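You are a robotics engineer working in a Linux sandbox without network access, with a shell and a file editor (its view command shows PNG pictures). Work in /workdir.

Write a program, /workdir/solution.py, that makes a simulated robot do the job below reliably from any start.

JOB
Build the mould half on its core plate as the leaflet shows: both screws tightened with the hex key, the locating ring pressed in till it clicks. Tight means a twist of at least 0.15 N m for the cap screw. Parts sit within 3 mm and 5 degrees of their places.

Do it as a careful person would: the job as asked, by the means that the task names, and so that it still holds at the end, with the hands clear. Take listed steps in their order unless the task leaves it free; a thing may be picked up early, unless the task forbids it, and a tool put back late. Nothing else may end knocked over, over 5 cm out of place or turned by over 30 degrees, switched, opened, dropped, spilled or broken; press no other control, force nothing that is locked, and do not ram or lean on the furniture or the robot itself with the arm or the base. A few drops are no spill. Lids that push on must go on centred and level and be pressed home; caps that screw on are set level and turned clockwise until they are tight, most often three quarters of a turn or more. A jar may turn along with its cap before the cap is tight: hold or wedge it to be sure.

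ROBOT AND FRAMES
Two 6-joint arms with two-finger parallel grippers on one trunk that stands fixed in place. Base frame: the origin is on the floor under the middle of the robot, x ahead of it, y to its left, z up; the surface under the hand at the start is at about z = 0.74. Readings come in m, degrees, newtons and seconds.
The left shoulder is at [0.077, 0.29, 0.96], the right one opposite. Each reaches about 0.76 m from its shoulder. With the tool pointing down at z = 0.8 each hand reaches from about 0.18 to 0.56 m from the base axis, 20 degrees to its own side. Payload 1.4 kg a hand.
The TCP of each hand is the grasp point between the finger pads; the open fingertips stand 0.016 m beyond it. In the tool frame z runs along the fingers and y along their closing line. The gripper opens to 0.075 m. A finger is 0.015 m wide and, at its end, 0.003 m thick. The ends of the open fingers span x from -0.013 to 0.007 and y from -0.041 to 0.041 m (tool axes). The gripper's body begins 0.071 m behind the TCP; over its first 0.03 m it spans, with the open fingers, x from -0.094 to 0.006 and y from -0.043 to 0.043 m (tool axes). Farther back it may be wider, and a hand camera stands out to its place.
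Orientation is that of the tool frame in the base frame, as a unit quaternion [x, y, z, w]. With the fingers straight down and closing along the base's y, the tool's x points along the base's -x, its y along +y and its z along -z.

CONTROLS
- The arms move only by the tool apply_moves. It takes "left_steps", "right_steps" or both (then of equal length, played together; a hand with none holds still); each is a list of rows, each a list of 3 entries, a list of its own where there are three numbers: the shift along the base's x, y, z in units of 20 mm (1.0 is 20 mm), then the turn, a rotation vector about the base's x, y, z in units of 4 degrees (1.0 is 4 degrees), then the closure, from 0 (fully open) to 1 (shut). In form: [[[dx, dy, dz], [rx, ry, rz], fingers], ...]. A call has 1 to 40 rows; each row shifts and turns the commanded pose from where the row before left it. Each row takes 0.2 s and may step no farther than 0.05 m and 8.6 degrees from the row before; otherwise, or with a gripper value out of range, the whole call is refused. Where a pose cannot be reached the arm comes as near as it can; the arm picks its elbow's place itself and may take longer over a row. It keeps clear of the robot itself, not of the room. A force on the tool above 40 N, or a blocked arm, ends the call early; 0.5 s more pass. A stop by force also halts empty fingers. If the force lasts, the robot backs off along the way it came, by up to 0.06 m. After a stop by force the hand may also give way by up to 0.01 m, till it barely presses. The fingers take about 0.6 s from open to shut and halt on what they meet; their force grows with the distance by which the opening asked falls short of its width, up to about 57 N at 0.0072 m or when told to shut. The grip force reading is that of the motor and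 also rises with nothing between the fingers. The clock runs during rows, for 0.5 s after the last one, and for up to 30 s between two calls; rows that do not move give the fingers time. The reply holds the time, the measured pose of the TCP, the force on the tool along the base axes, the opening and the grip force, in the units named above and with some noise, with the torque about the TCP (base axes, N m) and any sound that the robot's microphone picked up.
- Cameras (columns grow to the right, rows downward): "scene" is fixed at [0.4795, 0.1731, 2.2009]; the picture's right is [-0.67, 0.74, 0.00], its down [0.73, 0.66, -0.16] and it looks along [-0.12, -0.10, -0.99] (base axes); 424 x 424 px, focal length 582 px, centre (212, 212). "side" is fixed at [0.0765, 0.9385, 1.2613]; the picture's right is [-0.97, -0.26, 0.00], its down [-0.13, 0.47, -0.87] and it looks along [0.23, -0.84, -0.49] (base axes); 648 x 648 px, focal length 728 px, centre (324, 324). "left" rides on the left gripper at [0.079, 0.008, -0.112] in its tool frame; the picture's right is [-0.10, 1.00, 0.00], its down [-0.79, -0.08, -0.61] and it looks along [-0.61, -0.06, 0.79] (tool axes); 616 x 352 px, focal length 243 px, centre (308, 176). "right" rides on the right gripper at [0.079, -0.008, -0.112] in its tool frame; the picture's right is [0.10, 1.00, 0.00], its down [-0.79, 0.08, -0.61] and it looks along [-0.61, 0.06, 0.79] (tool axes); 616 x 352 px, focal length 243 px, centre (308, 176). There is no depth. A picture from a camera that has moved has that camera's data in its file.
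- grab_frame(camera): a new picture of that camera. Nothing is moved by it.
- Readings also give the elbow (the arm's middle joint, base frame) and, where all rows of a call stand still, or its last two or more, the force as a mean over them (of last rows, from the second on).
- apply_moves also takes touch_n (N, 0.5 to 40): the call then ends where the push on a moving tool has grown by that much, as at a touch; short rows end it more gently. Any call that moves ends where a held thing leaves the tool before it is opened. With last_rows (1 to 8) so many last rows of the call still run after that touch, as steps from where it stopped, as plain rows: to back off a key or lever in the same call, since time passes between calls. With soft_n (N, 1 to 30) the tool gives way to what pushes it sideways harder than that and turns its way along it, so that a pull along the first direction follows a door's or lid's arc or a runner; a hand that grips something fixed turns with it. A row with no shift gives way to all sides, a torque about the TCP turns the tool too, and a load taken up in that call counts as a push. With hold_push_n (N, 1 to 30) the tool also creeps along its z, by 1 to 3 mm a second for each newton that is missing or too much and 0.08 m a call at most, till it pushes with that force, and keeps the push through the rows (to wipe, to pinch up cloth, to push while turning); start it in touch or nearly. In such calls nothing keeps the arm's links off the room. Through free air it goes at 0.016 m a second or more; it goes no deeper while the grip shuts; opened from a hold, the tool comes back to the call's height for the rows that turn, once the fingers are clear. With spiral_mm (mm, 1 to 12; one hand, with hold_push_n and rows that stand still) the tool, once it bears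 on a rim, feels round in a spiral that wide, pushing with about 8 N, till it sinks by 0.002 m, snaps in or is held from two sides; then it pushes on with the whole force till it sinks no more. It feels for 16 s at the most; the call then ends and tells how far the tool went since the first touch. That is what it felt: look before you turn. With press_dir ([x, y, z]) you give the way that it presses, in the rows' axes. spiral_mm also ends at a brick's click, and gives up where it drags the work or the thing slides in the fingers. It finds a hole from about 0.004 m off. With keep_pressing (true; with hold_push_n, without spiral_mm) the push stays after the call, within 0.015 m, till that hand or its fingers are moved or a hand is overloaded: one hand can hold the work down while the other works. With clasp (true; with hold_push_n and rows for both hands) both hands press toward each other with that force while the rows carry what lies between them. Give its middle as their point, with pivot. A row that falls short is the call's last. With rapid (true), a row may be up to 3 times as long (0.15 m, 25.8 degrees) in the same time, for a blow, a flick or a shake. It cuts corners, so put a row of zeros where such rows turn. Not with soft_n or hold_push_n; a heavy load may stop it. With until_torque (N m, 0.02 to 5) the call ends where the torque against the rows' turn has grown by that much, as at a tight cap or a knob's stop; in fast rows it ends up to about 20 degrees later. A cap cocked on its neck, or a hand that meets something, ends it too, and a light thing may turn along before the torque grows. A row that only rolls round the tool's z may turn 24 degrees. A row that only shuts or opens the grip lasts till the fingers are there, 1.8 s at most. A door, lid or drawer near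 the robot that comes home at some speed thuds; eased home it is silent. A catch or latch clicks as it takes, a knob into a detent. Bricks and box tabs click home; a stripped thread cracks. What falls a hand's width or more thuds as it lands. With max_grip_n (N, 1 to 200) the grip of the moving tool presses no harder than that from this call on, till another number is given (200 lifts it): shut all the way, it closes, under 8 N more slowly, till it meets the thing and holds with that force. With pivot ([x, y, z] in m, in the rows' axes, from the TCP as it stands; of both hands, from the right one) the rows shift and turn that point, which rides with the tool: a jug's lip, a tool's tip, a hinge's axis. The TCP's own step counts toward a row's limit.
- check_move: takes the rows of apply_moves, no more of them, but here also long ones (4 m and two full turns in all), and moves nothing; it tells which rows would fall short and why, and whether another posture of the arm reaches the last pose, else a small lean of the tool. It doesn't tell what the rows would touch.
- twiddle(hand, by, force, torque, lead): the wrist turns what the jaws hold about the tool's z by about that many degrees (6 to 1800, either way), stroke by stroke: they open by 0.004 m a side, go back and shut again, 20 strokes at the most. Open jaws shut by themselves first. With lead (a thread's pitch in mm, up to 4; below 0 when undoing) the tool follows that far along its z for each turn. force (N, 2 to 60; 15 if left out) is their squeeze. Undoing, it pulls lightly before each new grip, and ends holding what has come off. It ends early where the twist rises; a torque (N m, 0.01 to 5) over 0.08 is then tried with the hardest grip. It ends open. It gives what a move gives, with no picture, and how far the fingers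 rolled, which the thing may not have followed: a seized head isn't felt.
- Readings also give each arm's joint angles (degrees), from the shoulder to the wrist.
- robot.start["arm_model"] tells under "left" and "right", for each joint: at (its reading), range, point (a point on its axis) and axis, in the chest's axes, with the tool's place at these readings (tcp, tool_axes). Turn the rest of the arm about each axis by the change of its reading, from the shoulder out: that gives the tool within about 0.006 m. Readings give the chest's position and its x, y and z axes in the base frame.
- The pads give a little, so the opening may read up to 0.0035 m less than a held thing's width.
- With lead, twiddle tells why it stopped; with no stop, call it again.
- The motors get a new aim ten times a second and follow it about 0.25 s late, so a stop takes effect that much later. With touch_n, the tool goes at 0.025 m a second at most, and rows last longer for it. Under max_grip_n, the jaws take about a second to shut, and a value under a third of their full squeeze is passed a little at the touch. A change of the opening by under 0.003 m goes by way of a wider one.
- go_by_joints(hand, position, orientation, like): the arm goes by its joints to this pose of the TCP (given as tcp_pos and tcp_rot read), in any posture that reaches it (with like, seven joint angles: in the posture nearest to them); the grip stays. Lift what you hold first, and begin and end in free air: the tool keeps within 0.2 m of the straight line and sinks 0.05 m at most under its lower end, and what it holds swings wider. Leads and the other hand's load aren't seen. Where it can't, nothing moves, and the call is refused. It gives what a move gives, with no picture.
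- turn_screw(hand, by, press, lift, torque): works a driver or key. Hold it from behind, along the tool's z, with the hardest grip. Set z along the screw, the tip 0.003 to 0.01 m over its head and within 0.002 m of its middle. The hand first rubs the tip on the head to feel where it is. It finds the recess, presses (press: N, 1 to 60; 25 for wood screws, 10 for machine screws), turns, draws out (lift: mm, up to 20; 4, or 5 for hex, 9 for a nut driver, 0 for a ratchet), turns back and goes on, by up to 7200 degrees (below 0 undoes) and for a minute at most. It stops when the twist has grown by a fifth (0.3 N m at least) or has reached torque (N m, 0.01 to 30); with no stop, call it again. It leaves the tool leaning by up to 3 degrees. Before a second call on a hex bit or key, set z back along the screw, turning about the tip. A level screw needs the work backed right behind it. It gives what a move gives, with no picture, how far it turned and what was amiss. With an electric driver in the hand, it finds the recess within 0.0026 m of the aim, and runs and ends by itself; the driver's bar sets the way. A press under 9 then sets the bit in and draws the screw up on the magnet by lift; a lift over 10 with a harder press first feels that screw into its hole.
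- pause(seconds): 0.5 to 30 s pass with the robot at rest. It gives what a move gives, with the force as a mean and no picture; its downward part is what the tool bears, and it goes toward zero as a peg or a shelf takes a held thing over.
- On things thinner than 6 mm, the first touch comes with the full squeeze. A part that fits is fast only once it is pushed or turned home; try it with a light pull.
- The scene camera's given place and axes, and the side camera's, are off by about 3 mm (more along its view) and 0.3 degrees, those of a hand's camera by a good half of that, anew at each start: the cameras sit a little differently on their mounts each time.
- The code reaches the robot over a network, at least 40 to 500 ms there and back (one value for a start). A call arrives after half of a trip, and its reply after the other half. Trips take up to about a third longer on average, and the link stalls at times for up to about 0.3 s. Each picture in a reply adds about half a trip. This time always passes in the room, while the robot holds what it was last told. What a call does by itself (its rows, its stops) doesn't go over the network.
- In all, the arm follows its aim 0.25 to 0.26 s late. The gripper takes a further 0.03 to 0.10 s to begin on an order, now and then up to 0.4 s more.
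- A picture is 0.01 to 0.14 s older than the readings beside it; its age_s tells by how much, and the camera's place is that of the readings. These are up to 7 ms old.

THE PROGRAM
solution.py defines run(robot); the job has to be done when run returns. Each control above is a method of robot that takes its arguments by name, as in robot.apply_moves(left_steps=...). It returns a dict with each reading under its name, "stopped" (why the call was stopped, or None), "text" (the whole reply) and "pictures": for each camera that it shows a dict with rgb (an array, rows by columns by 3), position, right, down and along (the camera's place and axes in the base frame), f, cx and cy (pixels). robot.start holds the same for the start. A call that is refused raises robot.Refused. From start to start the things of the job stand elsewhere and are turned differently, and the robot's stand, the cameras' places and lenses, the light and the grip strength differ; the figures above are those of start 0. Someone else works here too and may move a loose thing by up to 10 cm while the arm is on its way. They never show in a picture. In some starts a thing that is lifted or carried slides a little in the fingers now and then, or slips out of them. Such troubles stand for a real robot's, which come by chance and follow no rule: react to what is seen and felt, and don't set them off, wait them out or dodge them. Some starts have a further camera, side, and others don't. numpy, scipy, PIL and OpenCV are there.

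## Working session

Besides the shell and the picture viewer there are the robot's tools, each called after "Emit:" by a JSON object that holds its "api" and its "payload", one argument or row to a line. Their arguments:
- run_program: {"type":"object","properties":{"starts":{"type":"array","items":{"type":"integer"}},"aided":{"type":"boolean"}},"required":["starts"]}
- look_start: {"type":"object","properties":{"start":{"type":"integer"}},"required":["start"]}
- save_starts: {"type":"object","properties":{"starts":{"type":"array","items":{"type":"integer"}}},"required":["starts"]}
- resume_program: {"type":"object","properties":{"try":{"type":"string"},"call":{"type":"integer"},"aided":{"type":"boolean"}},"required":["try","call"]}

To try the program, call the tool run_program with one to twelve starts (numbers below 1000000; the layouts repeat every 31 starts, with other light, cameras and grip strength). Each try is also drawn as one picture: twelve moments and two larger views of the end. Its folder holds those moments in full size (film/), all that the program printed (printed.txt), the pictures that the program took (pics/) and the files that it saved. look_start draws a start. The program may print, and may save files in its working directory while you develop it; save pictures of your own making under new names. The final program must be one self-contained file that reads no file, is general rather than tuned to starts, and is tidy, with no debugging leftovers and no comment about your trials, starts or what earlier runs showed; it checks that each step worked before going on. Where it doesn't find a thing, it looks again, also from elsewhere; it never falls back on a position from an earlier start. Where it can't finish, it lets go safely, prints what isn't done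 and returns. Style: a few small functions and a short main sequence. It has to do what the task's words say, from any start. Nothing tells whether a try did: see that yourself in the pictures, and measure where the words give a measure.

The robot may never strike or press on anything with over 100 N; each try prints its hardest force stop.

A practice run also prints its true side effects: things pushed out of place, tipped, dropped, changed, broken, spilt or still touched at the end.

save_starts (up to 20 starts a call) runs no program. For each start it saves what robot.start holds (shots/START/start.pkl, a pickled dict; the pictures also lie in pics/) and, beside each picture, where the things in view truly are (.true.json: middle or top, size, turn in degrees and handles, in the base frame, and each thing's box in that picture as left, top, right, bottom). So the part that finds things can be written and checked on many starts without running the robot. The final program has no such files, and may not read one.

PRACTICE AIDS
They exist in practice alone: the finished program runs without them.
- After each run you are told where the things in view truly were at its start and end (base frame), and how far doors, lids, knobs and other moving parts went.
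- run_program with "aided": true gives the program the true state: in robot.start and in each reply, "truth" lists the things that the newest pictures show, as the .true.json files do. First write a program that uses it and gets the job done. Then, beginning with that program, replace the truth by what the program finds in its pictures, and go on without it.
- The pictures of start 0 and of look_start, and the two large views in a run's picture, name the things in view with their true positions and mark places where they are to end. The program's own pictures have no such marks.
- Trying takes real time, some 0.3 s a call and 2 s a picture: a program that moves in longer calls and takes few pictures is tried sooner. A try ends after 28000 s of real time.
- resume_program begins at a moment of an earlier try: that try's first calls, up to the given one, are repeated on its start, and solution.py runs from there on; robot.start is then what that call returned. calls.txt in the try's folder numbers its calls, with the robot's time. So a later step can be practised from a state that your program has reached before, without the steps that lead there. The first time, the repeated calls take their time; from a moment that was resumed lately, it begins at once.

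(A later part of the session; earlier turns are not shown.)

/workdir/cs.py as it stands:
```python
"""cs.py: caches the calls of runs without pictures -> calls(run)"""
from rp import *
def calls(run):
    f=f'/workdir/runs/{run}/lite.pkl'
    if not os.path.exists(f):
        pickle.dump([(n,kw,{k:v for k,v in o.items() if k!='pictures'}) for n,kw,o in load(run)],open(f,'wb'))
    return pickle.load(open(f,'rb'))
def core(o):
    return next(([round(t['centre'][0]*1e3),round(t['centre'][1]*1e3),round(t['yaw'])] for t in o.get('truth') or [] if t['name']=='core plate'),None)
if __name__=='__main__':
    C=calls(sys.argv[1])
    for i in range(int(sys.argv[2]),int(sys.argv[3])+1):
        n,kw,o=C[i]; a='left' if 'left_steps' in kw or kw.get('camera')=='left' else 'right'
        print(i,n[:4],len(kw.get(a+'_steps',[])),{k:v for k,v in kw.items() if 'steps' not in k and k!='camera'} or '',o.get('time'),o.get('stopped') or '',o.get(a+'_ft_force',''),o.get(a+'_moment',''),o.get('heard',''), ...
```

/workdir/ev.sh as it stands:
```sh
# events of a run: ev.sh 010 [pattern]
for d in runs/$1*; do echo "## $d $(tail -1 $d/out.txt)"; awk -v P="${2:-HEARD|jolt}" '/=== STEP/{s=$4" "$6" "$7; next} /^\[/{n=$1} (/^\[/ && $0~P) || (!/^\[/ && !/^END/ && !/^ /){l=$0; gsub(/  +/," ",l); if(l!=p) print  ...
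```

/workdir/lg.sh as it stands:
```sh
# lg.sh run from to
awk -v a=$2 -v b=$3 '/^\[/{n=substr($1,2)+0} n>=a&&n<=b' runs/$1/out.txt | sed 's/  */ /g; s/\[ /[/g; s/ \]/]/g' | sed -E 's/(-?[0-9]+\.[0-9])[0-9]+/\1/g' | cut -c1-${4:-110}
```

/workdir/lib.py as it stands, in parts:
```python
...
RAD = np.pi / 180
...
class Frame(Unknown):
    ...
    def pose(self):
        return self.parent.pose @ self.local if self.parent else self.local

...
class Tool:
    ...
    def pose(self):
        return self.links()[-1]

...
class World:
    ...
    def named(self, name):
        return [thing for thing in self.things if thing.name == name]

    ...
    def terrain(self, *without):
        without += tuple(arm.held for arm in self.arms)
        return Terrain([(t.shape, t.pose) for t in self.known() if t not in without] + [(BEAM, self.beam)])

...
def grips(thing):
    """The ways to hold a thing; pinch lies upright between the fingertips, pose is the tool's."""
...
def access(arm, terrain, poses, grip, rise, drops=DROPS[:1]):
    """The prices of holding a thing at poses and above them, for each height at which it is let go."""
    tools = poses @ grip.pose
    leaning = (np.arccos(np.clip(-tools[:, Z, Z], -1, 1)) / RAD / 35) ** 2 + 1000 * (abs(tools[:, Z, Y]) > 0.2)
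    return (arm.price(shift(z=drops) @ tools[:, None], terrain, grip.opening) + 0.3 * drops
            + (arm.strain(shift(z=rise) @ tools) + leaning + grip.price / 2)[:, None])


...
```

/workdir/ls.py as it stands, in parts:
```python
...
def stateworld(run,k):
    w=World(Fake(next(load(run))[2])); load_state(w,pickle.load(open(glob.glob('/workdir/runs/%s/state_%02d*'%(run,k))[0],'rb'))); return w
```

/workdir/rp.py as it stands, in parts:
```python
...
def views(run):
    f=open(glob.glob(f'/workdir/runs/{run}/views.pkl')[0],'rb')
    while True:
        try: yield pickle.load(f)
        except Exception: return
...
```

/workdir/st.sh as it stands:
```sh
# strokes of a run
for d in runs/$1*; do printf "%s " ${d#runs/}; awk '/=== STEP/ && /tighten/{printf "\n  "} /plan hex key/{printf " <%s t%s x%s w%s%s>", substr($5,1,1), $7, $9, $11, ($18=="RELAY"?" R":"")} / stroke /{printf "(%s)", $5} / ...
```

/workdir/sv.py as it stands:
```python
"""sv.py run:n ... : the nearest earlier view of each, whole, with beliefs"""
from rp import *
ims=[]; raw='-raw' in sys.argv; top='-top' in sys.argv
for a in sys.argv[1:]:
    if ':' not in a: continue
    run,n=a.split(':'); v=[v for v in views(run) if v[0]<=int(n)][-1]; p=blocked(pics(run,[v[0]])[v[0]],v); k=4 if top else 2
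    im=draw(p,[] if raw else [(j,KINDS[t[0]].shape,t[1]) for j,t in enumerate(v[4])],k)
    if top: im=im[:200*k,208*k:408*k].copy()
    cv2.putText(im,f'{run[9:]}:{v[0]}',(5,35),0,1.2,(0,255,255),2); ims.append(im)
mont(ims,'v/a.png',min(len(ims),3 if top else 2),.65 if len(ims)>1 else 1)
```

Emit:
{"api": "run_program", "payload": {
  "starts": [79,81,83,84,86,89,92,85,91,90,88,78],
  "aided": true
}}

```text
start 79: the program ran to its end; ended at 2396 s after 1093 calls; force stops 0; side effects: none; picture: runs/018_start79/film.png
truly, at the start (base frame, m): core plate middle [0.449, 0.041, 0.787], turned 92.0 degrees; support plate middle [0.498, 0.372, 0.745], turned -54.0 degrees; pin retainer middle [0.45, 0.21, 0.746], turned -92.0 degrees; ejector plate middle [0.556, 0.146, 0.744], turned -73.0 degrees; clamp plate middle [0.312, 0.089, 0.746], turned -77.0 degrees; core insert middle [0.455, -0.222, 0.751], turned -72.0 degrees; ejector pin middle [0.509, -0.17, 0.78], turned -88.0 degrees; core insert middle [0.356, -0.406, 0.751], turned -95.0 degrees; ejector pin middle [0.511, -0.215, 0.78], turned -88.0 degrees; core insert middle [0.325, -0.05, 0.751], turned -164.0 degrees; ejector pin middle [0.513, -0.26, 0.78], turned -88.0 degrees; core insert middle [0.381, -0.253, 0.751], turned 26.0 degrees; ejector pin middle [0.515, -0.305, 0.78], turned -88.0 degrees; sprue puller middle [0.516, -0.35, 0.774], turned -88.0 degrees; return spring middle [0.329, 0.237, 0.753], turned 64.0 degrees; spacer block middle [0.297, 0.475, 0.771], turned -164.0 degrees
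truly, at the end (base frame, m): core plate middle [0.449, 0.041, 0.787], turned 92.0 degrees; support plate middle [0.449, 0.041, 0.769], turned -88.0 degrees; pin retainer middle [0.449, 0.041, 0.806], turned -89.0 degrees; ejector plate middle [0.449, 0.041, 0.816], turned -88.0 degrees; clamp plate middle [0.449, 0.041, 0.832], turned -88.0 degrees; core insert middle [0.464, 0.058, 0.752], turned 47.0 degrees; ejector pin middle [0.465, 0.025, 0.777], turned -88.0 degrees; core insert middle [0.432, 0.058, 0.752], turned 80.0 degrees; ejector pin middle [0.433, 0.023, 0.777], turned -59.0 degrees; core insert middle [0.465, 0.024, 0.752], turned -163.0 degrees; ejector pin middle [0.464, 0.058, 0.777], turned -75.0 degrees; core insert middle [0.433, 0.023, 0.752], turned 48.0 degrees; ejector pin middle [0.432, 0.057, 0.777], turned -11.0 degrees; sprue puller middle [0.449, 0.041, 0.783], turned -43.0 degrees; return spring middle [0.447, 0.087, 0.787], turned -26.0 degrees; spacer block middle [0.447, 0.115, 0.795], turned 91.0 degrees

start 81: the program ran to its end; ended at 2430 s after 1080 calls; force stops 0; side effects: none; picture: runs/018_start81/film.png
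truly, at the start (base frame, m): core plate middle [0.448, -0.028, 0.787], turned 162.0 degrees; support plate middle [0.259, 0.347, 0.745], turned 90.0 degrees; pin retainer middle [0.428, 0.142, 0.746], turned 97.0 degrees; ejector plate middle [0.375, 0.416, 0.744], turned 155.0 degrees; clamp plate middle [0.289, -0.051, 0.746], turned -90.0 degrees; core insert middle [0.269, -0.246, 0.751], turned -166.0 degrees; ejector pin middle [0.424, -0.255, 0.78], turned -91.0 degrees; core insert middle [0.222, -0.405, 0.751], turned -144.0 degrees; ejector pin middle [0.423, -0.3, 0.78], turned -91.0 degrees; core insert middle [0.44, -0.507, 0.751], turned -85.0 degrees; ejector pin middle [0.423, -0.345, 0.78], turned -91.0 degrees; core insert middle [0.303, -0.292, 0.751], turned 20.0 degrees; ejector pin middle [0.422, -0.39, 0.78], turned -91.0 degrees; sprue puller middle [0.421, -0.435, 0.774], turned -91.0 degrees; return spring middle [0.554, 0.355, 0.753], turned -105.0 degrees; spacer block middle [0.611, 0.233, 0.771], turned -37.0 degrees
truly, at the end (base frame, m): core plate middle [0.448, -0.028, 0.787], turned 162.0 degrees; support plate middle [0.448, -0.028, 0.769], turned -18.0 degrees; pin retainer middle [0.448, -0.028, 0.806], turned 162.0 degrees; ejector plate middle [0.448, -0.028, 0.816], turned 162.0 degrees; clamp plate middle [0.448, -0.028, 0.832], turned 162.0 degrees; core insert middle [0.459, -0.049, 0.752], turned -118.0 degrees; ejector pin middle [0.469, -0.019, 0.777], turned -114.0 degrees; core insert middle [0.427, -0.038, 0.752], turned -165.0 degrees; ejector pin middle [0.459, -0.049, 0.777], turned 16.0 degrees; core insert middle [0.469, -0.018, 0.752], turned -82.0 degrees; ejector pin middle [0.437, -0.008, 0.777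], turned -109.0 degrees; core insert middle [0.437, -0.008, 0.752], turned -33.0 degrees; ejector pin middle [0.427, -0.038, 0.777], turned -18.0 degrees; sprue puller middle [0.448, -0.028, 0.783], turned -82.0 degrees; return spring middle [0.405, -0.014, 0.787], turned -133.0 degrees; spacer block middle [0.518, -0.051, 0.795], turned -19.0 degrees

start 83: the program ran to its end; ended at 2607 s after 1108 calls; force stops 0; side effects: none; picture: runs/018_start83/film.png
truly, at the start (base frame, m): core plate middle [0.493, -0.061, 0.787], turned 14.0 degrees; support plate middle [0.293, 0.168, 0.745], turned -82.0 degrees; pin retainer middle [0.416, 0.189, 0.746], turned 38.0 degrees; ejector plate middle [0.603, 0.26, 0.744], turned -22.0 degrees; clamp plate middle [0.34, -0.073, 0.746], turned -88.0 degrees; core insert middle [0.301, -0.243, 0.751], turned -176.0 degrees; ejector pin middle [0.455, -0.167, 0.78], turned -95.0 degrees; core insert middle [0.744, -0.302, 0.751], turned 74.0 degrees; ejector pin middle [0.451, -0.212, 0.78], turned -95.0 degrees; core insert middle [0.352, -0.318, 0.751], turned -126.0 degrees; ejector pin middle [0.447, -0.257, 0.78], turned -95.0 degrees; core insert middle [0.441, -0.462, 0.751], turned -155.0 degrees; ejector pin middle [0.443, -0.302, 0.78], turned -95.0 degrees; sprue puller middle [0.439, -0.347, 0.774], turned -95.0 degrees; return spring middle [0.45, 0.385, 0.753], turned 55.0 degrees; spacer block middle [0.382, 0.47, 0.771], turned -21.0 degrees
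truly, at the end (base frame, m): core plate middle [0.493, -0.061, 0.787], turned 14.0 degrees; support plate middle [0.493, -0.061, 0.769], turned -166.0 degrees; pin retainer middle [0.493, -0.061, 0.806], turned 14.0 degrees; ejector plate middle [0.492, -0.061, 0.816], turned 14.0 degrees; clamp plate middle [0.492, -0.061, 0.832], turned -166.0 degrees; core insert middle [0.505, -0.042, 0.752], turned -48.0 degrees; ejector pin middle [0.505, -0.042, 0.777], turned -167.0 degrees; core insert middle [0.48, -0.081, 0.752], turned 170.0 degrees; ejector pin middle [0.513, -0.073, 0.777], turned -136.0 degrees; core insert middle [0.513, -0.073, 0.752], turned -9.0 degrees; ejector pin middle [0.472, -0.05, 0.777], turned -134.0 degrees; core insert middle [0.472, -0.05, 0.752], turned -109.0 degrees; ejector pin middle [0.48, -0.081, 0.777], turned -62.0 degrees; sprue puller middle [0.493, -0.061, 0.783], turned -86.0 degrees; return spring middle [0.537, -0.05, 0.787], turned -33.0 degrees; spacer block middle [0.421, -0.079, 0.795], turned 14.0 degrees

start 84: the program ran to its end; ended at 2246 s after 830 calls; force stops 0; side effects: none; picture: runs/018_start84/film.png
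truly, at the start (base frame, m): core plate middle [0.4, -0.134, 0.787], turned -87.0 degrees; support plate middle [0.455, 0.288, 0.745], turned -103.0 degrees; pin retainer middle [0.507, 0.026, 0.746], turned 102.0 degrees; ejector plate middle [0.634, 0.187, 0.744], turned -161.0 degrees; clamp plate middle [0.3, -0.119, 0.746], turned -94.0 degrees; core insert middle [0.409, -0.338, 0.751], turned 61.0 degrees; ejector pin middle [0.464, -0.282, 0.78], turned -86.0 degrees; core insert middle [0.373, -0.51, 0.751], turned 61.0 degrees; ejector pin middle [0.467, -0.327, 0.78], turned -86.0 degrees; core insert middle [0.514, -0.215, 0.751], turned -174.0 degrees; ejector pin middle [0.47, -0.371, 0.78], turned -86.0 degrees; core insert middle [0.269, -0.364, 0.751], turned 34.0 degrees; ejector pin middle [0.474, -0.416, 0.78], turned -86.0 degrees; sprue puller middle [0.477, -0.461, 0.774], turned -86.0 degrees; return spring middle [0.379, 0.053, 0.753], turned 26.0 degrees; spacer block middle [0.317, 0.034, 0.771], turned -160.0 degrees
truly, at the end (base frame, m): core plate middle [0.4, -0.133, 0.787], turned -87.0 degrees; support plate middle [0.4, -0.133, 0.769], turned 93.0 degrees; pin retainer middle [0.399, -0.133, 0.806], turned 93.0 degrees; ejector plate middle [0.399, -0.134, 0.816], turned 93.0 degrees; clamp plate middle [0.4, -0.133, 0.832], turned -87.0 degrees; core insert middle [0.384, -0.151, 0.752], turned 149.0 degrees; ejector pin middle [0.416, -0.15, 0.777], turned -41.0 degrees; core insert middle [0.383, -0.117, 0.752], turned 94.0 degrees; ejector pin middle [0.384, -0.151, 0.777], turned -87.0 degrees; core insert middle [0.414, -0.116, 0.752], turned 42.0 degrees; ejector pin middle [0.414, -0.115, 0.777], turned -164.0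 degrees; core insert middle [0.416, -0.15, 0.752], turned 96.0 degrees; ejector pin middle [0.383, -0.117, 0.777], turned 4.0 degrees; sprue puller middle [0.4, -0.134, 0.783], turned 140.0 degrees; return spring middle [0.396, -0.088, 0.787], turned 3.0 degrees; spacer block middle [0.404, -0.207, 0.795], turned -87.0 degrees

start 86: the program ran to its end; ended at 2659 s after 1149 calls; force stops 0; side effects: none; picture: runs/018_start86/film.png
truly, at the start (base frame, m): core plate middle [0.512, -0.047, 0.787], turned 91.0 degrees; support plate middle [0.35, 0.239, 0.745], turned -61.0 degrees; pin retainer middle [0.507, 0.125, 0.746], turned 43.0 degrees; ejector plate middle [0.454, 0.461, 0.744], turned -52.0 degrees; clamp plate middle [0.354, 0.008, 0.746], turned -84.0 degrees; core insert middle [0.39, -0.122, 0.751], turned 38.0 degrees; ejector pin middle [0.461, -0.231, 0.78], turned -71.0 degrees; core insert middle [0.683, -0.291, 0.751], turned -78.0 degrees; ejector pin middle [0.475, -0.274, 0.78], turned -71.0 degrees; core insert middle [0.37, -0.231, 0.751], turned 73.0 degrees; ejector pin middle [0.49, -0.316, 0.78], turned -71.0 degrees; core insert middle [0.273, -0.047, 0.751], turned -92.0 degrees; ejector pin middle [0.505, -0.359, 0.78], turned -71.0 degrees; sprue puller middle [0.52, -0.401, 0.774], turned -71.0 degrees; return spring middle [0.531, 0.246, 0.753], turned 21.0 degrees; spacer block middle [0.641, 0.328, 0.771], turned -115.0 degrees
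truly, at the end (base frame, m): core plate middle [0.512, -0.047, 0.787], turned 91.0 degrees; support plate middle [0.511, -0.047, 0.769], turned 91.0 degrees; pin retainer middle [0.511, -0.048, 0.806], turned 91.0 degrees; ejector plate middle [0.512, -0.047, 0.816], turned -89.0 degrees; clamp plate middle [0.512, -0.048, 0.832], turned -89.0 degrees; core insert middle [0.527, -0.03, 0.752], turned 20.0 degrees; ejector pin middle [0.528, -0.064, 0.777], turned -125.0 degrees; core insert middle [0.528, -0.064, 0.752], turned -34.0 degrees; ejector pin middle [0.496, -0.065, 0.777], turned -90.0 degrees; core insert middle [0.495, -0.031, 0.752], turned 38.0 degrees; ejector pin middle [0.527, -0.03, 0.777], turned 15.0 degrees; core insert middle [0.496, -0.065, 0.752], turned 34.0 degrees; ejector pin middle [0.495, -0.031, 0.777], turned -57.0 degrees; sprue puller middle [0.511, -0.047, 0.783], turned -76.0 degrees; return spring middle [0.513, -0.094, 0.787], turned -93.0 degrees; spacer block middle [0.513, -0.121, 0.795], turned -89.0 degrees

start 89: the program ran to its end; ended at 2199 s after 994 calls; force stops 0; side effects: none; picture: runs/018_start89/film.png
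truly, at the start (base frame, m): core plate middle [0.445, -0.111, 0.787], turned -91.0 degrees; support plate middle [0.28, 0.09, 0.745], turned -25.0 degrees; pin retainer middle [0.409, 0.075, 0.746], turned -96.0 degrees; ejector plate middle [0.544, 0.16, 0.744], turned -48.0 degrees; clamp plate middle [0.285, -0.123, 0.746], turned -2.0 degrees; core insert middle [0.532, -0.141, 0.751], turned 85.0 degrees; ejector pin middle [0.481, -0.233, 0.78], turned -96.0 degrees; core insert middle [0.292, -0.528, 0.751], turned -41.0 degrees; ejector pin middle [0.476, -0.278, 0.78], turned -96.0 degrees; core insert middle [0.314, -0.208, 0.751], turned 79.0 degrees; ejector pin middle [0.472, -0.323, 0.78], turned -96.0 degrees; core insert middle [0.386, -0.307, 0.751], turned 174.0 degrees; ejector pin middle [0.467, -0.368, 0.78], turned -96.0 degrees; sprue puller middle [0.462, -0.412, 0.774], turned -96.0 degrees; return spring middle [0.478, 0.067, 0.753], turned 164.0 degrees; spacer block middle [0.359, 0.217, 0.771], turned -12.0 degrees
truly, at the end (base frame, m): core plate middle [0.445, -0.111, 0.787], turned -91.0 degrees; support plate middle [0.444, -0.111, 0.769], turned -91.0 degrees; pin retainer middle [0.444, -0.111, 0.806], turned -91.0 degrees; ejector plate middle [0.444, -0.11, 0.816], turned -91.0 degrees; clamp plate middle [0.445, -0.111, 0.832], turned 89.0 degrees; core insert middle [0.428, -0.127, 0.752], turned -17.0 degrees; ejector pin middle [0.428, -0.093, 0.777], turned -94.0 degrees; core insert middle [0.46, -0.128, 0.752], turned 50.0 degrees; ejector pin middle [0.46, -0.094, 0.777], turned -165.0 degrees; ejector pin middle [0.428, -0.128, 0.777], turned -47.0 degrees; core insert middle [0.429, -0.093, 0.752], turned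 -25.0 degrees; ejector pin middle [0.46, -0.128, 0.777], turned 32.0 degrees; sprue puller middle [0.444, -0.111, 0.783], turned 134.0 degrees; return spring middle [0.446, -0.064, 0.787], turned -152.0 degrees; spacer block middle [0.446, -0.037, 0.795], turned -91.0 degrees; return spring middle [0.443, -0.157, 0.787], turned -30.0 degrees

start 92: the program ran to its end; ended at 2112 s after 899 calls; force stops 0; side effects: none; picture: runs/018_start92/film.png
truly, at the start (base frame, m): core plate middle [0.464, -0.1, 0.787], turned -83.0 degrees; support plate middle [0.359, 0.154, 0.745], turned 173.0 degrees; pin retainer middle [0.51, 0.09, 0.746], turned -59.0 degrees; ejector plate middle [0.603, 0.264, 0.744], turned 106.0 degrees; clamp plate middle [0.302, -0.066, 0.746], turned -115.0 degrees; core insert middle [0.415, -0.229, 0.751], turned -96.0 degrees; ejector pin middle [0.474, -0.271, 0.78], turned -86.0 degrees; core insert middle [0.561, -0.185, 0.751], turned -8.0 degrees; ejector pin middle [0.477, -0.316, 0.78], turned -86.0 degrees; core insert middle [0.357, -0.44, 0.751], turned 20.0 degrees; ejector pin middle [0.48, -0.361, 0.78], turned -86.0 degrees; core insert middle [0.239, -0.189, 0.751], turned -159.0 degrees; ejector pin middle [0.483, -0.406, 0.78], turned -86.0 degrees; sprue puller middle [0.487, -0.451, 0.774], turned -86.0 degrees; return spring middle [0.242, 0.283, 0.753], turned -78.0 degrees; spacer block middle [0.401, 0.233, 0.771], turned 60.0 degrees
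truly, at the end (base frame, m): core plate middle [0.464, -0.1, 0.787], turned -83.0 degrees; support plate middle [0.464, -0.1, 0.769], turned -83.0 degrees; pin retainer middle [0.464, -0.1, 0.806], turned -83.0 degrees; ejector plate middle [0.464, -0.099, 0.816], turned 97.0 degrees; clamp plate middle [0.464, -0.1, 0.832], turned 97.0 degrees; core insert middle [0.482, -0.115, 0.752], turned 6.0 degrees; ejector pin middle [0.482, -0.115, 0.777], turned -83.0 degrees; core insert middle [0.45, -0.119, 0.752], turned -72.0 degrees; ejector pin middle [0.45, -0.119, 0.777], turned -82.0 degrees; core insert middle [0.478, -0.081, 0.752], turned 105.0 degrees; ejector pin middle [0.478, -0.081, 0.777], turned -129.0 degrees; core insert middle [0.446, -0.085, 0.752], turned -167.0 degrees; ejector pin middle [0.446, -0.085, 0.777], turned -23.0 degrees; sprue puller middle [0.464, -0.1, 0.783], turned -83.0 degrees; return spring middle [0.458, -0.054, 0.787], turned -79.0 degrees; spacer block middle [0.456, -0.026, 0.795], turned -83.0 degrees

start 85: the program ran to its end; ended at 889 s after 469 calls; force stops 0; side effects: none; picture: runs/018_start85/film.png
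truly, at the start (base frame, m): core plate middle [0.566, 0.059, 0.787], turned -68.0 degrees; support plate middle [0.397, 0.25, 0.745], turned -90.0 degrees; pin retainer middle [0.422, 0.053, 0.746], turned 65.0 degrees; ejector plate middle [0.764, 0.32, 0.744], turned -169.0 degrees; clamp plate middle [0.32, 0.204, 0.746], turned -94.0 degrees; core insert middle [0.352, -0.21, 0.751], turned 133.0 degrees; ejector pin middle [0.454, -0.168, 0.78], turned -83.0 degrees; core insert middle [0.385, -0.077, 0.751], turned 78.0 degrees; ejector pin middle [0.459, -0.213, 0.78], turned -83.0 degrees; core insert middle [0.405, -0.163, 0.751], turned 1.0 degrees; ejector pin middle [0.464, -0.257, 0.78], turned -83.0 degrees; core insert middle [0.349, -0.264, 0.751], turned -173.0 degrees; ejector pin middle [0.469, -0.302, 0.78], turned -83.0 degrees; sprue puller middle [0.474, -0.347, 0.774], turned -83.0 degrees; return spring middle [0.578, 0.29, 0.753], turned -99.0 degrees; spacer block middle [0.482, 0.305, 0.771], turned 39.0 degrees
truly, at the end (base frame, m): core plate middle [0.566, 0.059, 0.787], turned -68.0 degrees; support plate middle [0.566, 0.059, 0.769], turned 112.0 degrees; pin retainer middle [0.566, 0.058, 0.806], turned 112.0 degrees; ejector plate middle [0.566, 0.058, 0.816], turned 112.0 degrees; clamp plate middle [0.319, 0.204, 0.746], turned -97.0 degrees; core insert middle [0.587, 0.049, 0.752], turned 135.0 degrees; ejector pin middle [0.587, 0.049, 0.777], turned -55.0 degrees; core insert middle [0.545, 0.068, 0.752], turned 128.0 degrees; ejector pin middle [0.558, 0.037, 0.777], turned -127.0 degrees; core insert middle [0.558, 0.037, 0.752], turned 2.0 degrees; ejector pin middle [0.575, 0.08, 0.777], turned -113.0 degrees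; core insert middle [0.575, 0.08, 0.752], turned -121.0 degrees; ejector pin middle [0.545, 0.068, 0.777], turned -100.0 degrees; sprue puller middle [0.566, 0.059, 0.783], turned -113.0 degrees; return spring middle [0.549, 0.102, 0.787], turned -62.0 degrees; spacer block middle [0.538, 0.127, 0.795], turned -68.0 degrees

start 91: the program ran to its end; ended at 3276 s after 1266 calls; force stops 0; side effects: none; picture: runs/018_start91/film.png
truly, at the start (base frame, m): core plate middle [0.592, -0.078, 0.787], turned 82.0 degrees; support plate middle [0.346, 0.178, 0.745], turned -108.0 degrees; pin retainer middle [0.472, 0.137, 0.746], turned -82.0 degrees; ejector plate middle [0.597, 0.237, 0.744], turned -24.0 degrees; clamp plate middle [0.4, -0.05, 0.746], turned -91.0 degrees; core insert middle [0.491, -0.155, 0.751], turned -150.0 degrees; ejector pin middle [0.528, -0.231, 0.78], turned -84.0 degrees; core insert middle [0.483, -0.482, 0.751], turned 162.0 degrees; ejector pin middle [0.533, -0.275, 0.78], turned -84.0 degrees; core insert middle [0.634, -0.488, 0.751], turned -111.0 degrees; ejector pin middle [0.538, -0.32, 0.78], turned -84.0 degrees; core insert middle [0.333, 0.04, 0.751], turned -24.0 degrees; ejector pin middle [0.543, -0.365, 0.78], turned -84.0 degrees; sprue puller middle [0.548, -0.41, 0.774], turned -84.0 degrees; return spring middle [0.562, 0.098, 0.753], turned 30.0 degrees; spacer block middle [0.489, -0.039, 0.771], turned 175.0 degrees
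truly, at the end (base frame, m): core plate middle [0.592, -0.078, 0.787], turned 82.0 degrees; support plate middle [0.592, -0.079, 0.769], turned -98.0 degrees; pin retainer middle [0.592, -0.079, 0.806], turned 82.0 degrees; ejector plate middle [0.592, -0.079, 0.816], turned 82.0 degrees; clamp plate middle [0.592, -0.079, 0.832], turned -98.0 degrees; core insert middle [0.579, -0.06, 0.752], turned -86.0 degrees; ejector pin middle [0.578, -0.059, 0.777], turned -99.0 degrees; core insert middle [0.61, -0.064, 0.752], turned -57.0 degrees; ejector pin middle [0.61, -0.064, 0.777], turned -113.0 degrees; core insert middle [0.574, -0.093, 0.752], turned -110.0 degrees; ejector pin middle [0.574, -0.093, 0.777], turned -85.0 degrees; core insert middle [0.605, -0.098, 0.752], turned -96.0 degrees; ejector pin middle [0.605, -0.097, 0.777], turned 6.0 degrees; sprue puller middle [0.592, -0.078, 0.783], turned -89.0 degrees; return spring middle [0.598, -0.033, 0.787], turned 47.0 degrees; spacer block middle [0.581, -0.151, 0.795], turned 82.0 degrees

start 90: the program ran to its end; ended at 2540 s after 1039 calls; force stops 0; side effects: none; picture: runs/018_start90/film.png
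truly, at the start (base frame, m): core plate middle [0.464, 0.061, 0.787], turned 71.0 degrees; support plate middle [0.549, 0.557, 0.745], turned 133.0 degrees; pin retainer middle [0.477, 0.266, 0.746], turned 92.0 degrees; ejector plate middle [0.655, 0.407, 0.744], turned -9.0 degrees; clamp plate middle [0.317, 0.262, 0.746], turned -68.0 degrees; core insert middle [0.27, -0.291, 0.751], turned 130.0 degrees; ejector pin middle [0.498, -0.073, 0.78], turned -97.0 degrees; core insert middle [0.69, -0.311, 0.751], turned -142.0 degrees; ejector pin middle [0.493, -0.118, 0.78], turned -97.0 degrees; core insert middle [0.373, -0.094, 0.751], turned -106.0 degrees; ejector pin middle [0.487, -0.163, 0.78], turned -97.0 degrees; core insert middle [0.29, -0.069, 0.751], turned 153.0 degrees; ejector pin middle [0.482, -0.207, 0.78], turned -97.0 degrees; sprue puller middle [0.476, -0.252, 0.774], turned -97.0 degrees; return spring middle [0.295, 0.439, 0.753], turned 48.0 degrees; spacer block middle [0.587, 0.195, 0.771], turned 162.0 degrees
truly, at the end (base frame, m): core plate middle [0.464, 0.061, 0.787], turned 71.0 degrees; support plate middle [0.464, 0.061, 0.769], turned 71.0 degrees; pin retainer middle [0.464, 0.061, 0.806], turned 71.0 degrees; ejector plate middle [0.464, 0.061, 0.816], turned -109.0 degrees; clamp plate middle [0.464, 0.062, 0.832], turned 71.0 degrees; ejector pin middle [0.454, 0.082, 0.777], turned -93.0 degrees; core insert middle [0.443, 0.05, 0.752], turned 179.0 degrees; ejector pin middle [0.484, 0.072, 0.777], turned -32.0 degrees; core insert middle [0.485, 0.072, 0.752], turned -139.0 degrees; ejector pin middle [0.443, 0.05, 0.777], turned -94.0 degrees; core insert middle [0.454, 0.082, 0.752], turned -103.0 degrees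; ejector pin middle [0.473, 0.04, 0.777], turned -4.0 degrees; sprue puller middle [0.464, 0.061, 0.783], turned -93.0 degrees; return spring middle [0.478, 0.105, 0.787], turned -131.0 degrees; spacer block middle [0.488, 0.132, 0.795], turned 71.0 degrees; return spring middle [0.449, 0.018, 0.787], turned 50.0 degrees

start 88: the program ran to its end; ended at 2333 s after 1069 calls; force stops 0; side effects: none; picture: runs/018_start88/film.png
truly, at the start (base frame, m): core plate middle [0.51, 0.018, 0.787], turned 3.0 degrees; support plate middle [0.389, 0.353, 0.745], turned 90.0 degrees; pin retainer middle [0.467, 0.143, 0.746], turned -34.0 degrees; ejector plate middle [0.589, 0.166, 0.744], turned -106.0 degrees; clamp plate middle [0.337, 0.107, 0.746], turned -88.0 degrees; core insert middle [0.383, -0.289, 0.751], turned -122.0 degrees; ejector pin middle [0.52, -0.255, 0.78], turned -69.0 degrees; core insert middle [0.46, -0.261, 0.751], turned -172.0 degrees; ejector pin middle [0.536, -0.297, 0.78], turned -69.0 degrees; core insert middle [0.51, -0.077, 0.751], turned 148.0 degrees; ejector pin middle [0.552, -0.339, 0.78], turned -69.0 degrees; core insert middle [0.411, -0.386, 0.751], turned 96.0 degrees; ejector pin middle [0.569, -0.381, 0.78], turned -69.0 degrees; sprue puller middle [0.585, -0.423, 0.774], turned -69.0 degrees; return spring middle [0.571, 0.375, 0.753], turned 98.0 degrees; spacer block middle [0.479, 0.268, 0.771], turned 133.0 degrees
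truly, at the end (base frame, m): core plate middle [0.51, 0.018, 0.787], turned 3.0 degrees; support plate middle [0.509, 0.018, 0.769], turned 3.0 degrees; pin retainer middle [0.509, 0.018, 0.806], turned 3.0 degrees; ejector plate middle [0.509, 0.018, 0.816], turned -177.0 degrees; clamp plate middle [0.509, 0.018, 0.832], turned -177.0 degrees; core insert middle [0.526, 0.035, 0.752], turned 175.0 degrees; ejector pin middle [0.526, 0.035, 0.777], turned -86.0 degrees; core insert middle [0.527, 0.003, 0.752], turned 154.0 degrees; ejector pin middle [0.528, 0.003, 0.777], turned 3.0 degrees; core insert middle [0.494, 0.001, 0.752], turned 103.0 degrees; ejector pin middle [0.491, 0.033, 0.777], turned -32.0 degrees; core insert middle [0.492, 0.033, 0.752], turned -145.0 degrees; ejector pin middle [0.493, 0.001, 0.777], turned -57.0 degrees; sprue puller middle [0.509, 0.018, 0.783], turned -42.0 degrees; return spring middle [0.555, 0.021, 0.787], turned 56.0 degrees; spacer block middle [0.584, 0.023, 0.795], turned -177.0 degrees

start 78: the program ran to its end; ended at 2419 s after 1010 calls; force stops 0; side effects: none; picture: runs/018_start78/film.png
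truly, at the start (base frame, m): core plate middle [0.404, -0.314, 0.787], turned 135.0 degrees; support plate middle [0.388, -0.104, 0.745], turned -48.0 degrees; pin retainer middle [0.656, -0.046, 0.746], turned 147.0 degrees; ejector plate middle [0.49, -0.198, 0.744], turned 53.0 degrees; clamp plate middle [0.284, -0.217, 0.746], turned 36.0 degrees; core insert middle [0.057, -0.634, 0.751], turned -166.0 degrees; ejector pin middle [0.277, -0.427, 0.78], turned -134.0 degrees; core insert middle [-0.06, -0.536, 0.751], turned 137.0 degrees; ejector pin middle [0.246, -0.46, 0.78], turned -134.0 degrees; core insert middle [0.143, -0.484, 0.751], turned 82.0 degrees; ejector pin middle [0.215, -0.492, 0.78], turned -134.0 degrees; core insert middle [0.297, -0.679, 0.751], turned -48.0 degrees; ejector pin middle [0.184, -0.525, 0.78], turned -134.0 degrees; sprue puller middle [0.152, -0.557, 0.774], turned -134.0 degrees; return spring middle [0.587, -0.094, 0.753], turned -167.0 degrees; spacer block middle [0.704, -0.223, 0.771], turned 20.0 degrees
truly, at the end (base frame, m): core plate middle [0.404, -0.314, 0.787], turned 135.0 degrees; support plate middle [0.404, -0.314, 0.769], turned -45.0 degrees; pin retainer middle [0.405, -0.314, 0.806], turned 135.0 degrees; ejector plate middle [0.404, -0.314, 0.816], turned -46.0 degrees; clamp plate middle [0.404, -0.314, 0.832], turned -46.0 degrees; core insert middle [0.404, -0.338, 0.752], turned 169.0 degrees; ejector pin middle [0.427, -0.315, 0.777], turned -60.0 degrees; ejector pin middle [0.405, -0.338, 0.777], turned -122.0 degrees; core insert middle [0.403, -0.291, 0.752], turned -105.0 degrees; ejector pin middle [0.404, -0.291, 0.777], turned -136.0 degrees; core insert middle [0.427, -0.315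, 0.752], turned 126.0 degrees; ejector pin middle [0.381, -0.314, 0.777], turned -54.0 degrees; sprue puller middle [0.404, -0.315, 0.783], turned -75.0 degrees; return spring middle [0.371, -0.282, 0.787], turned -106.0 degrees; spacer block middle [0.456, -0.367, 0.795], turned -45.0 degrees; return spring middle [0.436, -0.347, 0.787], turned -57.0 degrees
```

```bash
cd /workdir && sh ev.sh 018 'HEARD|LOST' | cut -c1-110 | grep -v "is built"; grep -c "is built" runs/018*/out.txt | tr '\n' ' ' | sed 's/runs.018_start//g; s/.out.txt//g'; echo; sh st.sh 018
```

```text
## runs/018_start78 END calls 1010 real 3483 cpu 60
<24 t=2364 > [1006] HEARD snap
## runs/018_start79 END calls 1093 real 3543 cpu 57
<5 core insert> [91] LOST core insert [0.08 1. 0.43]
[91] the core insert is not where it was
<24 t=2333 > [1089] HEARD snap
## runs/018_start81 END calls 1080 real 3348 cpu 60
<1 t=0 > [9] the left arm needs more room from the robot's body
<2 core insert> [105] LOST core insert [0.06 1. 0.01]
[105] the core insert is not where it was
[107] LOST core insert [0.06 1. 0.15]
[107] the core insert is not where it was
<24 t=2364 > [1076] HEARD snap
## runs/018_start83 END calls 1108 real 3666 cpu 72
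<5 core insert> [140] LOST locating ring [0.36 0.66 0.34]
<24 t=2552 > [1104] HEARD snap
## runs/018_start84 END calls 830 real 3202 cpu 47
<7 return spring> [140] LOST return spring [0.06 1. 0.16]
[140] the return spring is not where it was
[158] LOST locating ring [0.65 0.78 0.13]
<21 t=1079 > [493] LOST core plate [0.68 0.73 1.19]
[494] the mould is not where it was
<24 t=2186 > [826] HEARD snap
## runs/018_start85 END calls 469 real 953 cpu 33
<18 clamp plate> [446] the clamp plate slipped out of the fingers
[452] no arm can bring the clamp plate to its place
<20 t=885 > [468] Not done: fitting the clamp plate, fitting the cap screw, fitting the cap s
## runs/018_start86 END calls 1149 real 3731 cpu 57
<24 t=2555 > [1115] the locating ring slipped out of the fingers
[1145] HEARD snap
## runs/018_start88 END calls 1069 real 3558 cpu 54
<4 core insert> [91] LOST core insert [0.09 1. 1.73]
[91] the core insert is not where it was
[93] LOST core insert [0.06 1. 0.22]
[93] the core insert is not where it was
<24 t=2263 > [1065] HEARD snap
## runs/018_start89 END calls 994 real 3266 cpu 54
<6 support plate> [144] LOST support plate [0.07 1. 0.13]
[144] the support plate is not where it was
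[146] LOST support plate [0.08 0.8 0.1 ]
[146] the support plate is not where it was
<24 t=2138 > [990] HEARD snap
## runs/018_start90 END calls 1039 real 3395 cpu 52
<2 core insert> [34] LOST core insert [0.04 1. 0.02]
[34] the core insert is not where it was
<22 t=1686 > [945] the hex key needs a new grip
<24 t=2473 > [1035] HEARD snap
## runs/018_start91 END calls 1266 real 4523 cpu 60
<9 pin retainer> [188] LOST pin retainer [ 0.97 0.98 60.26]
<24 t=3198 > [1262] HEARD snap
## runs/018_start92 END calls 899 real 2989 cpu 48
<4 core insert> [78] the fingers missed the core insert
<24 t=2057 > [895] HEARD snap
78:1 79:1 81:1 83:1 84:1 85:0 86:1 88:1 89:1 90:1 91:1 92:1 
018_start78 
   <r t30 x0 w16>(126)DDDDDDDDDDDDDDDDT
  (186)xsssDDsDDsDsT
018_start79 
   <r t30 x0 w70 R> <r t38 x0 w16>(126)sDDDDDDDsDDDDDDDT
   <r t45 x0 w16>(66)DDDDDDDDDDDDDDDDDDDDDDDxDDDDDDDDT
018_start81 !
   <r t45 x0 w16>(126)sDDDDDDDDDDDDDDDT
  (126)DDDDDDDDsDxsDDDDDT
018_start83 
   <r t38 x0 w16>(66)sDDDDDDDDDDDDDDDxsDDDDDDDDxDDDDDDDT
  (126)DDDDDDDDDDDDDDDDT
018_start84 
   <r t30 x0 w16>(186)! <r t30 x0 w16>(186)sDDDDsDsDDDT
  (186)ssDDsDsDxxsDT
018_start85 !!!!!!
018_start86 
   <r t38 x0 w16>(126)sDDDDDDDDDDDDDDDT
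  (66)sDDDDsDDDDDDDDDDxsDDDDxsDDDDDDDDDDT!
018_start88 
   <r t58 x0 w16>(66)DDDDDDDDDDDDDDDDDDDDDxDDDDDDDDDDT
  (126)sDDDDDDDDDDDsDssT
018_start89 
   <r t30 x0 w16>(126)xsDDDDDDDDDDxsDDDDT
  (186)xxxsDsDDDDDDDDDDDT
018_start90 
   <r t20 x0 w16 R> <l t58 x0 w16>(126)DDDDDDDDDDDDsDsDT
  (126)sDDDDDDDsDsDDDDxx! <r t38 x0 w16>(126)sT
018_start91 
   <r t30 x0 w70 R> <r t58 x0 w16>(66)xsDDxDDDDDDDDDDDDDDDDDDDDDDDDDDDDDT
  (126)sDDDDDDDDDDDDDDDT
018_start92 !
   <r t30 x0 w16>(126)sDDDDDDDDDDDDDDDT
  (126)sDDDDDDDDDDDDDDDT
```

```bash
cd /workdir && sh lg.sh 018_start85 432 470 130 | head -40; cat ls.py | head -20
```

```text
[433] left True [0.8 0.9 0.4] [-0.0 0.1 0. 0.1 0.0 -0.2]
[433] === STEP 18 install clamp plate t=819
[433] plan clamp plate left tilt 38 x 0 w 56 price 6.0 take 4.2 use 1.8 
[443] width 55.7 [-0.4 -1.5 -0.3 -0.1 0. -0.2]
[446] SLIP [409.0 172.1 868.8] stopped in row 9 (left hand): the held thing left the tool; the commanded pose is now the measured 
[446] TROUBLE
the clamp plate slipped out of the fingers
[448] not clamp plate core plate [568.2 56.1 826.0] 1.0 [0.3 0.8 7.3]
[450] found clamp plate [318.8 199.4 735.1] 1.0 [0.9 0.8 0.0]
[452] TROUBLE
no arm can bring the clamp plate to its place
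[456] TROUBLE
no arm can bring the clamp plate to its place
[460] TROUBLE
no arm can bring the clamp plate to its place
[464] TROUBLE
no arm can bring the clamp plate to its place
[468] TROUBLE
no arm can bring the clamp plate to its place
[468] === STEP 19 free_hands t=885
[468] === STEP 20 park_arms t=885
Not done: fitting the clamp plate, fitting the cap screw, fitting the cap screw, tightening a cap screw, tightening a cap screw, p
END calls 469 real 953 cpu 33
from rp import *
def load_state(w, d):
    U = w.belief.unknowns; de = lambda r: r and (w.arms[r[1]].tool if r[0] == 'tool' else U[r[1]])
    w.belief.cov, w.spots = d['cov'], d['spots']
    for u, s in zip(U, d['U']): vars(u).update({k: (de(v) if k == 'parent' else {de(b): x for b, x in v.items()} if k == 'holes' else v) for k, v in s.items()})
    for a, s in zip(w.arms, d['arms']): vars(a).update(s); a.held = de(a.held); a.hold = a.hold and Grip(*a.hold)
def stateworld(run,k):
    w=World(Fake(next(load(run))[2])); load_state(w,pickle.load(open(glob.glob('/workdir/runs/%s/state_%02d*'%(run,k))[0],'rb'))); return w
```

```bash
cd /workdir && python - <<'E'
from ls import *
from cs import *
np.set_printoptions(precision=2,suppress=True,linewidth=150)
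run='018_start85'
for v in views(run):
    if v[0]>=440:
        print(v[0],v[1],[(t[0][:5],(v[3]@t[1])[:3,3].round(1),((v[3]@t[1])[:2,2]/RAD).round(1),t[3]) for t in v[4] if t[0] in('clamp plate','core plate')])
w=stateworld(run,18); t=w.named('clamp plate')[0]; print(np.sqrt(np.diag(w.belief.cov)[t.slots]), t.pose[:3,3])
ter=w.terrain(t)
for arm in w.arms:
    p=np.array([access(arm,ter,t.pose@t.symmetries,g,20)[:,0].min() for g in grips(t)]); print(arm.name,np.sort(p)[:5])
E
python sv.py 018_start85:448 018_start85:450 018_start85:452 018_start85:456
```

```text
441 left [('core ', array([568.2,  56.4, 740. ]), array([ 0., -0.]), True), ('clamp', array([320.9, 201.3, 739.9]), array([0., 0.]), True)]
445 left [('core ', array([568.1,  56.3, 740. ]), array([ 0., -0.]), True), ('clamp', array([317.3, 202.1, 765.2]), array([ 0.6, -0.6]), True)]
448 left [('core ', array([568.2,  56.2, 740. ]), array([ 0., -0.]), True)]
450 left [('core ', array([568.2,  56.2, 740. ]), array([ 0., -0.]), True), ('clamp', array([318.8, 199.5, 735.2]), array([3.7, 0.7]), True)]
452 left [('core ', array([568.2,  56.1, 740. ]), array([ 0., -0.]), None), ('clamp', array([319.4, 200.9, 737.2]), array([3. , 0.2]), True)]
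454 left [('core ', array([568.1,  55.4, 740. ]), array([ 0., -0.]), True), ('clamp', array([319.5, 200.7, 737.2]), array([3. , 0.2]), None)]
456 left [('core ', array([568.2,  55.4, 740. ]), array([ 0., -0.]), None), ('clamp', array([319.9, 200.7, 737.7]), array([2.4, 0.1]), True)]
458 left [('core ', array([568.2,  55.2, 740. ]), array([ 0., -0.]), True), ('clamp', array([319.9, 200.6, 737.7]), array([2.4, 0.1]), None)]
460 left [('core ', array([568.2,  55.2, 740. ]), array([ 0., -0.]), None), ('clamp', array([320.1, 200.6, 737.8]), array([2.1, 0.1]), True)]
462 left [('core ', array([568.2,  55.2, 740. ]), array([ 0., -0.]), True), ('clamp', array([320.1, 200.6, 737.8]), array([2.1, 0.1]), None)]
464 left [('core ', array([568.2,  55.2, 740. ]), array([ 0., -0.]), None), ('clamp', array([320.2, 201. , 738.2]), array([2., 0.]), True)]
466 left [('core ', array([568.2,  55.2, 740. ]), array([ 0., -0.]), True), ('clamp', array([320.2, 201. , 738.2]), array([2., 0.]), None)]
468 left [('core ', array([568.3,  55.3, 740. ]), array([ 0., -0.]), None), ('clamp', array([320.5, 201.1, 738.4]), array([1.9, 0. ]), True)]
[1.06 1.16 0.25 0.21 0.11 0.16] [320.48 201.05 738.38]
left [1009.23 1009.61 1010.15 1010.62 1010.78]
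right [1009.79 1009.91 1010.18 1010.72 1011.09]
```

View /workdir/v/a.png

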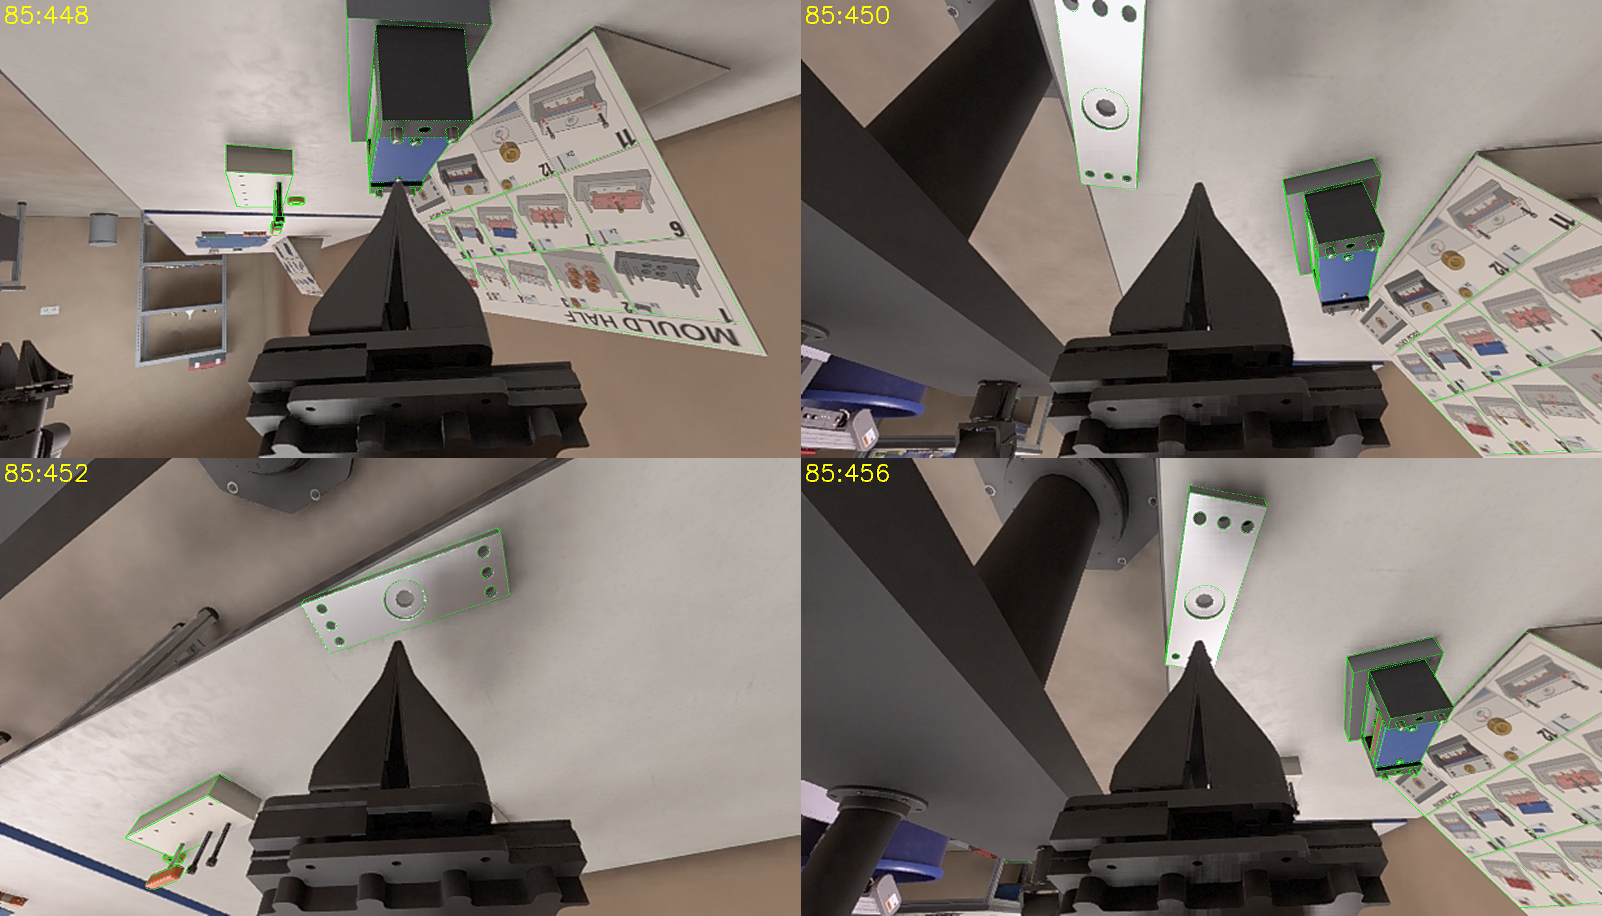

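```bash
cd /workdir && sh lg.sh 018_start92 68 100 110 | head -12; python - <<'E'
from cs import *
np.set_printoptions(precision=1,suppress=True)
C=calls('018_start92')
for i in range(71,82):
    n,kw,o=C[i]; print(i,n[:4],len(kw.get('right_steps',[])),o.get('right_tcp_pos'),o.get('right_gripper_width'),[(np.array(t['centre'])*1e3).round().tolist() for t in o.get('truth') or [] if t['name'].startswith('core ins') and abs(t['centre'][0]-.464)>.03])
E
for d in runs/018*; do awk '/=== STEP/{if(s&&w>3)printf "%s:%d ", s, w; s=$4"-"$6"_"$7; w=0} /wiggled/{w++} END{printf "| "}' $d/out.txt; done; echo; grep -h "jolt cap screw" runs/018*/out.txt | cut -c1-80; for r in 016 018; do cat runs/$r*/out.txt | awk '/  line /{c[$3]++} END{for(k in c) printf "%s:%d ",k,c[k]; print ""}'; done
```

```text
[70] left True [0.9 0.5 7.] [-0.0 -0.1 0.2 0.1 -0.4 -0.]
[70] === STEP 4 install core insert t=148
[70] plan core insert right tilt 10 x 0 w 22 price 4.6 take 0.5 use 4.1 
[76] width 0.0 [-0.2 0.0 0.7 0.0 0.2 -0.1]
[78] TROUBLE
the fingers missed the core insert
[82] found core insert [433.9 -482.4 740.] 1.0 [0.8 1. 0.0]
[82] plan core insert right tilt 0 x 0 w 22 price 5.1 take 0.1 use 4.9 
[88] width 20.7 [-0.1 -0.0 -0.8 -0.2 -0.0 0.0]
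[95] sink to 16 [0.6 -0.8 14.7 0.0 0.1 -0.2]
[96] sink to 10 [0.6 -0.3 10.1 0. 0.1 -0.2]
[100] left True [0.8 0.5 6.6] [-0.0 -0.0 0.2 -0.0 -0.2 -0.]
71 appl 15 [0.3563, -0.4451, 0.8307] 0.0362 [[357.0, -440.0, 751.0], [239.0, -189.0, 751.0]]
72 grab 0 None None [[357.0, -440.0, 751.0], [239.0, -189.0, 751.0]]
73 appl 15 [0.3545, -0.4402, 0.7919] 0.0362 [[357.0, -440.0, 751.0], [239.0, -189.0, 751.0]]
74 grab 0 None None [[357.0, -440.0, 751.0], [239.0, -189.0, 751.0]]
75 appl 7 [0.3527, -0.4413, 0.7715] 0.0362 [[239.0, -189.0, 751.0]]
76 appl 3 [0.3532, -0.4413, 0.7718] 0.0 [[239.0, -189.0, 751.0]]
77 appl 3 [0.3546, -0.4415, 0.7715] 0.0362 [[239.0, -189.0, 751.0]]
78 appl 5 [0.355, -0.4409, 0.7919] 0.0362 [[239.0, -189.0, 751.0]]
79 appl 13 [0.3937, -0.1337, 0.9021] 0.0362 [[239.0, -189.0, 751.0]]
80 grab 0 None None [[239.0, -189.0, 751.0]]
81 appl 11 [0.3283, -0.4615, 0.9168] 0.0362 [[239.0, -189.0, 751.0]]
14-ejector_pin:5 | | | | | | | | | | 16-spacer_block:6 | | 
[472]   jolt cap screw [-0.43 -0.69  0.26 -0.43  0.11  0.  ] [0.71 0.81]
[499]   jolt cap screw [-0.29  0.35 -2.66  0.39  0.03 -0.01] [0.78 0.88]
[462]   jolt cap screw [-0.44 -0.58  0.23 -0.39  0.11  0.01] [0.8 0.9]
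3:96 4:39 5:7 6:1 
3:57 4:8 5:2 
```

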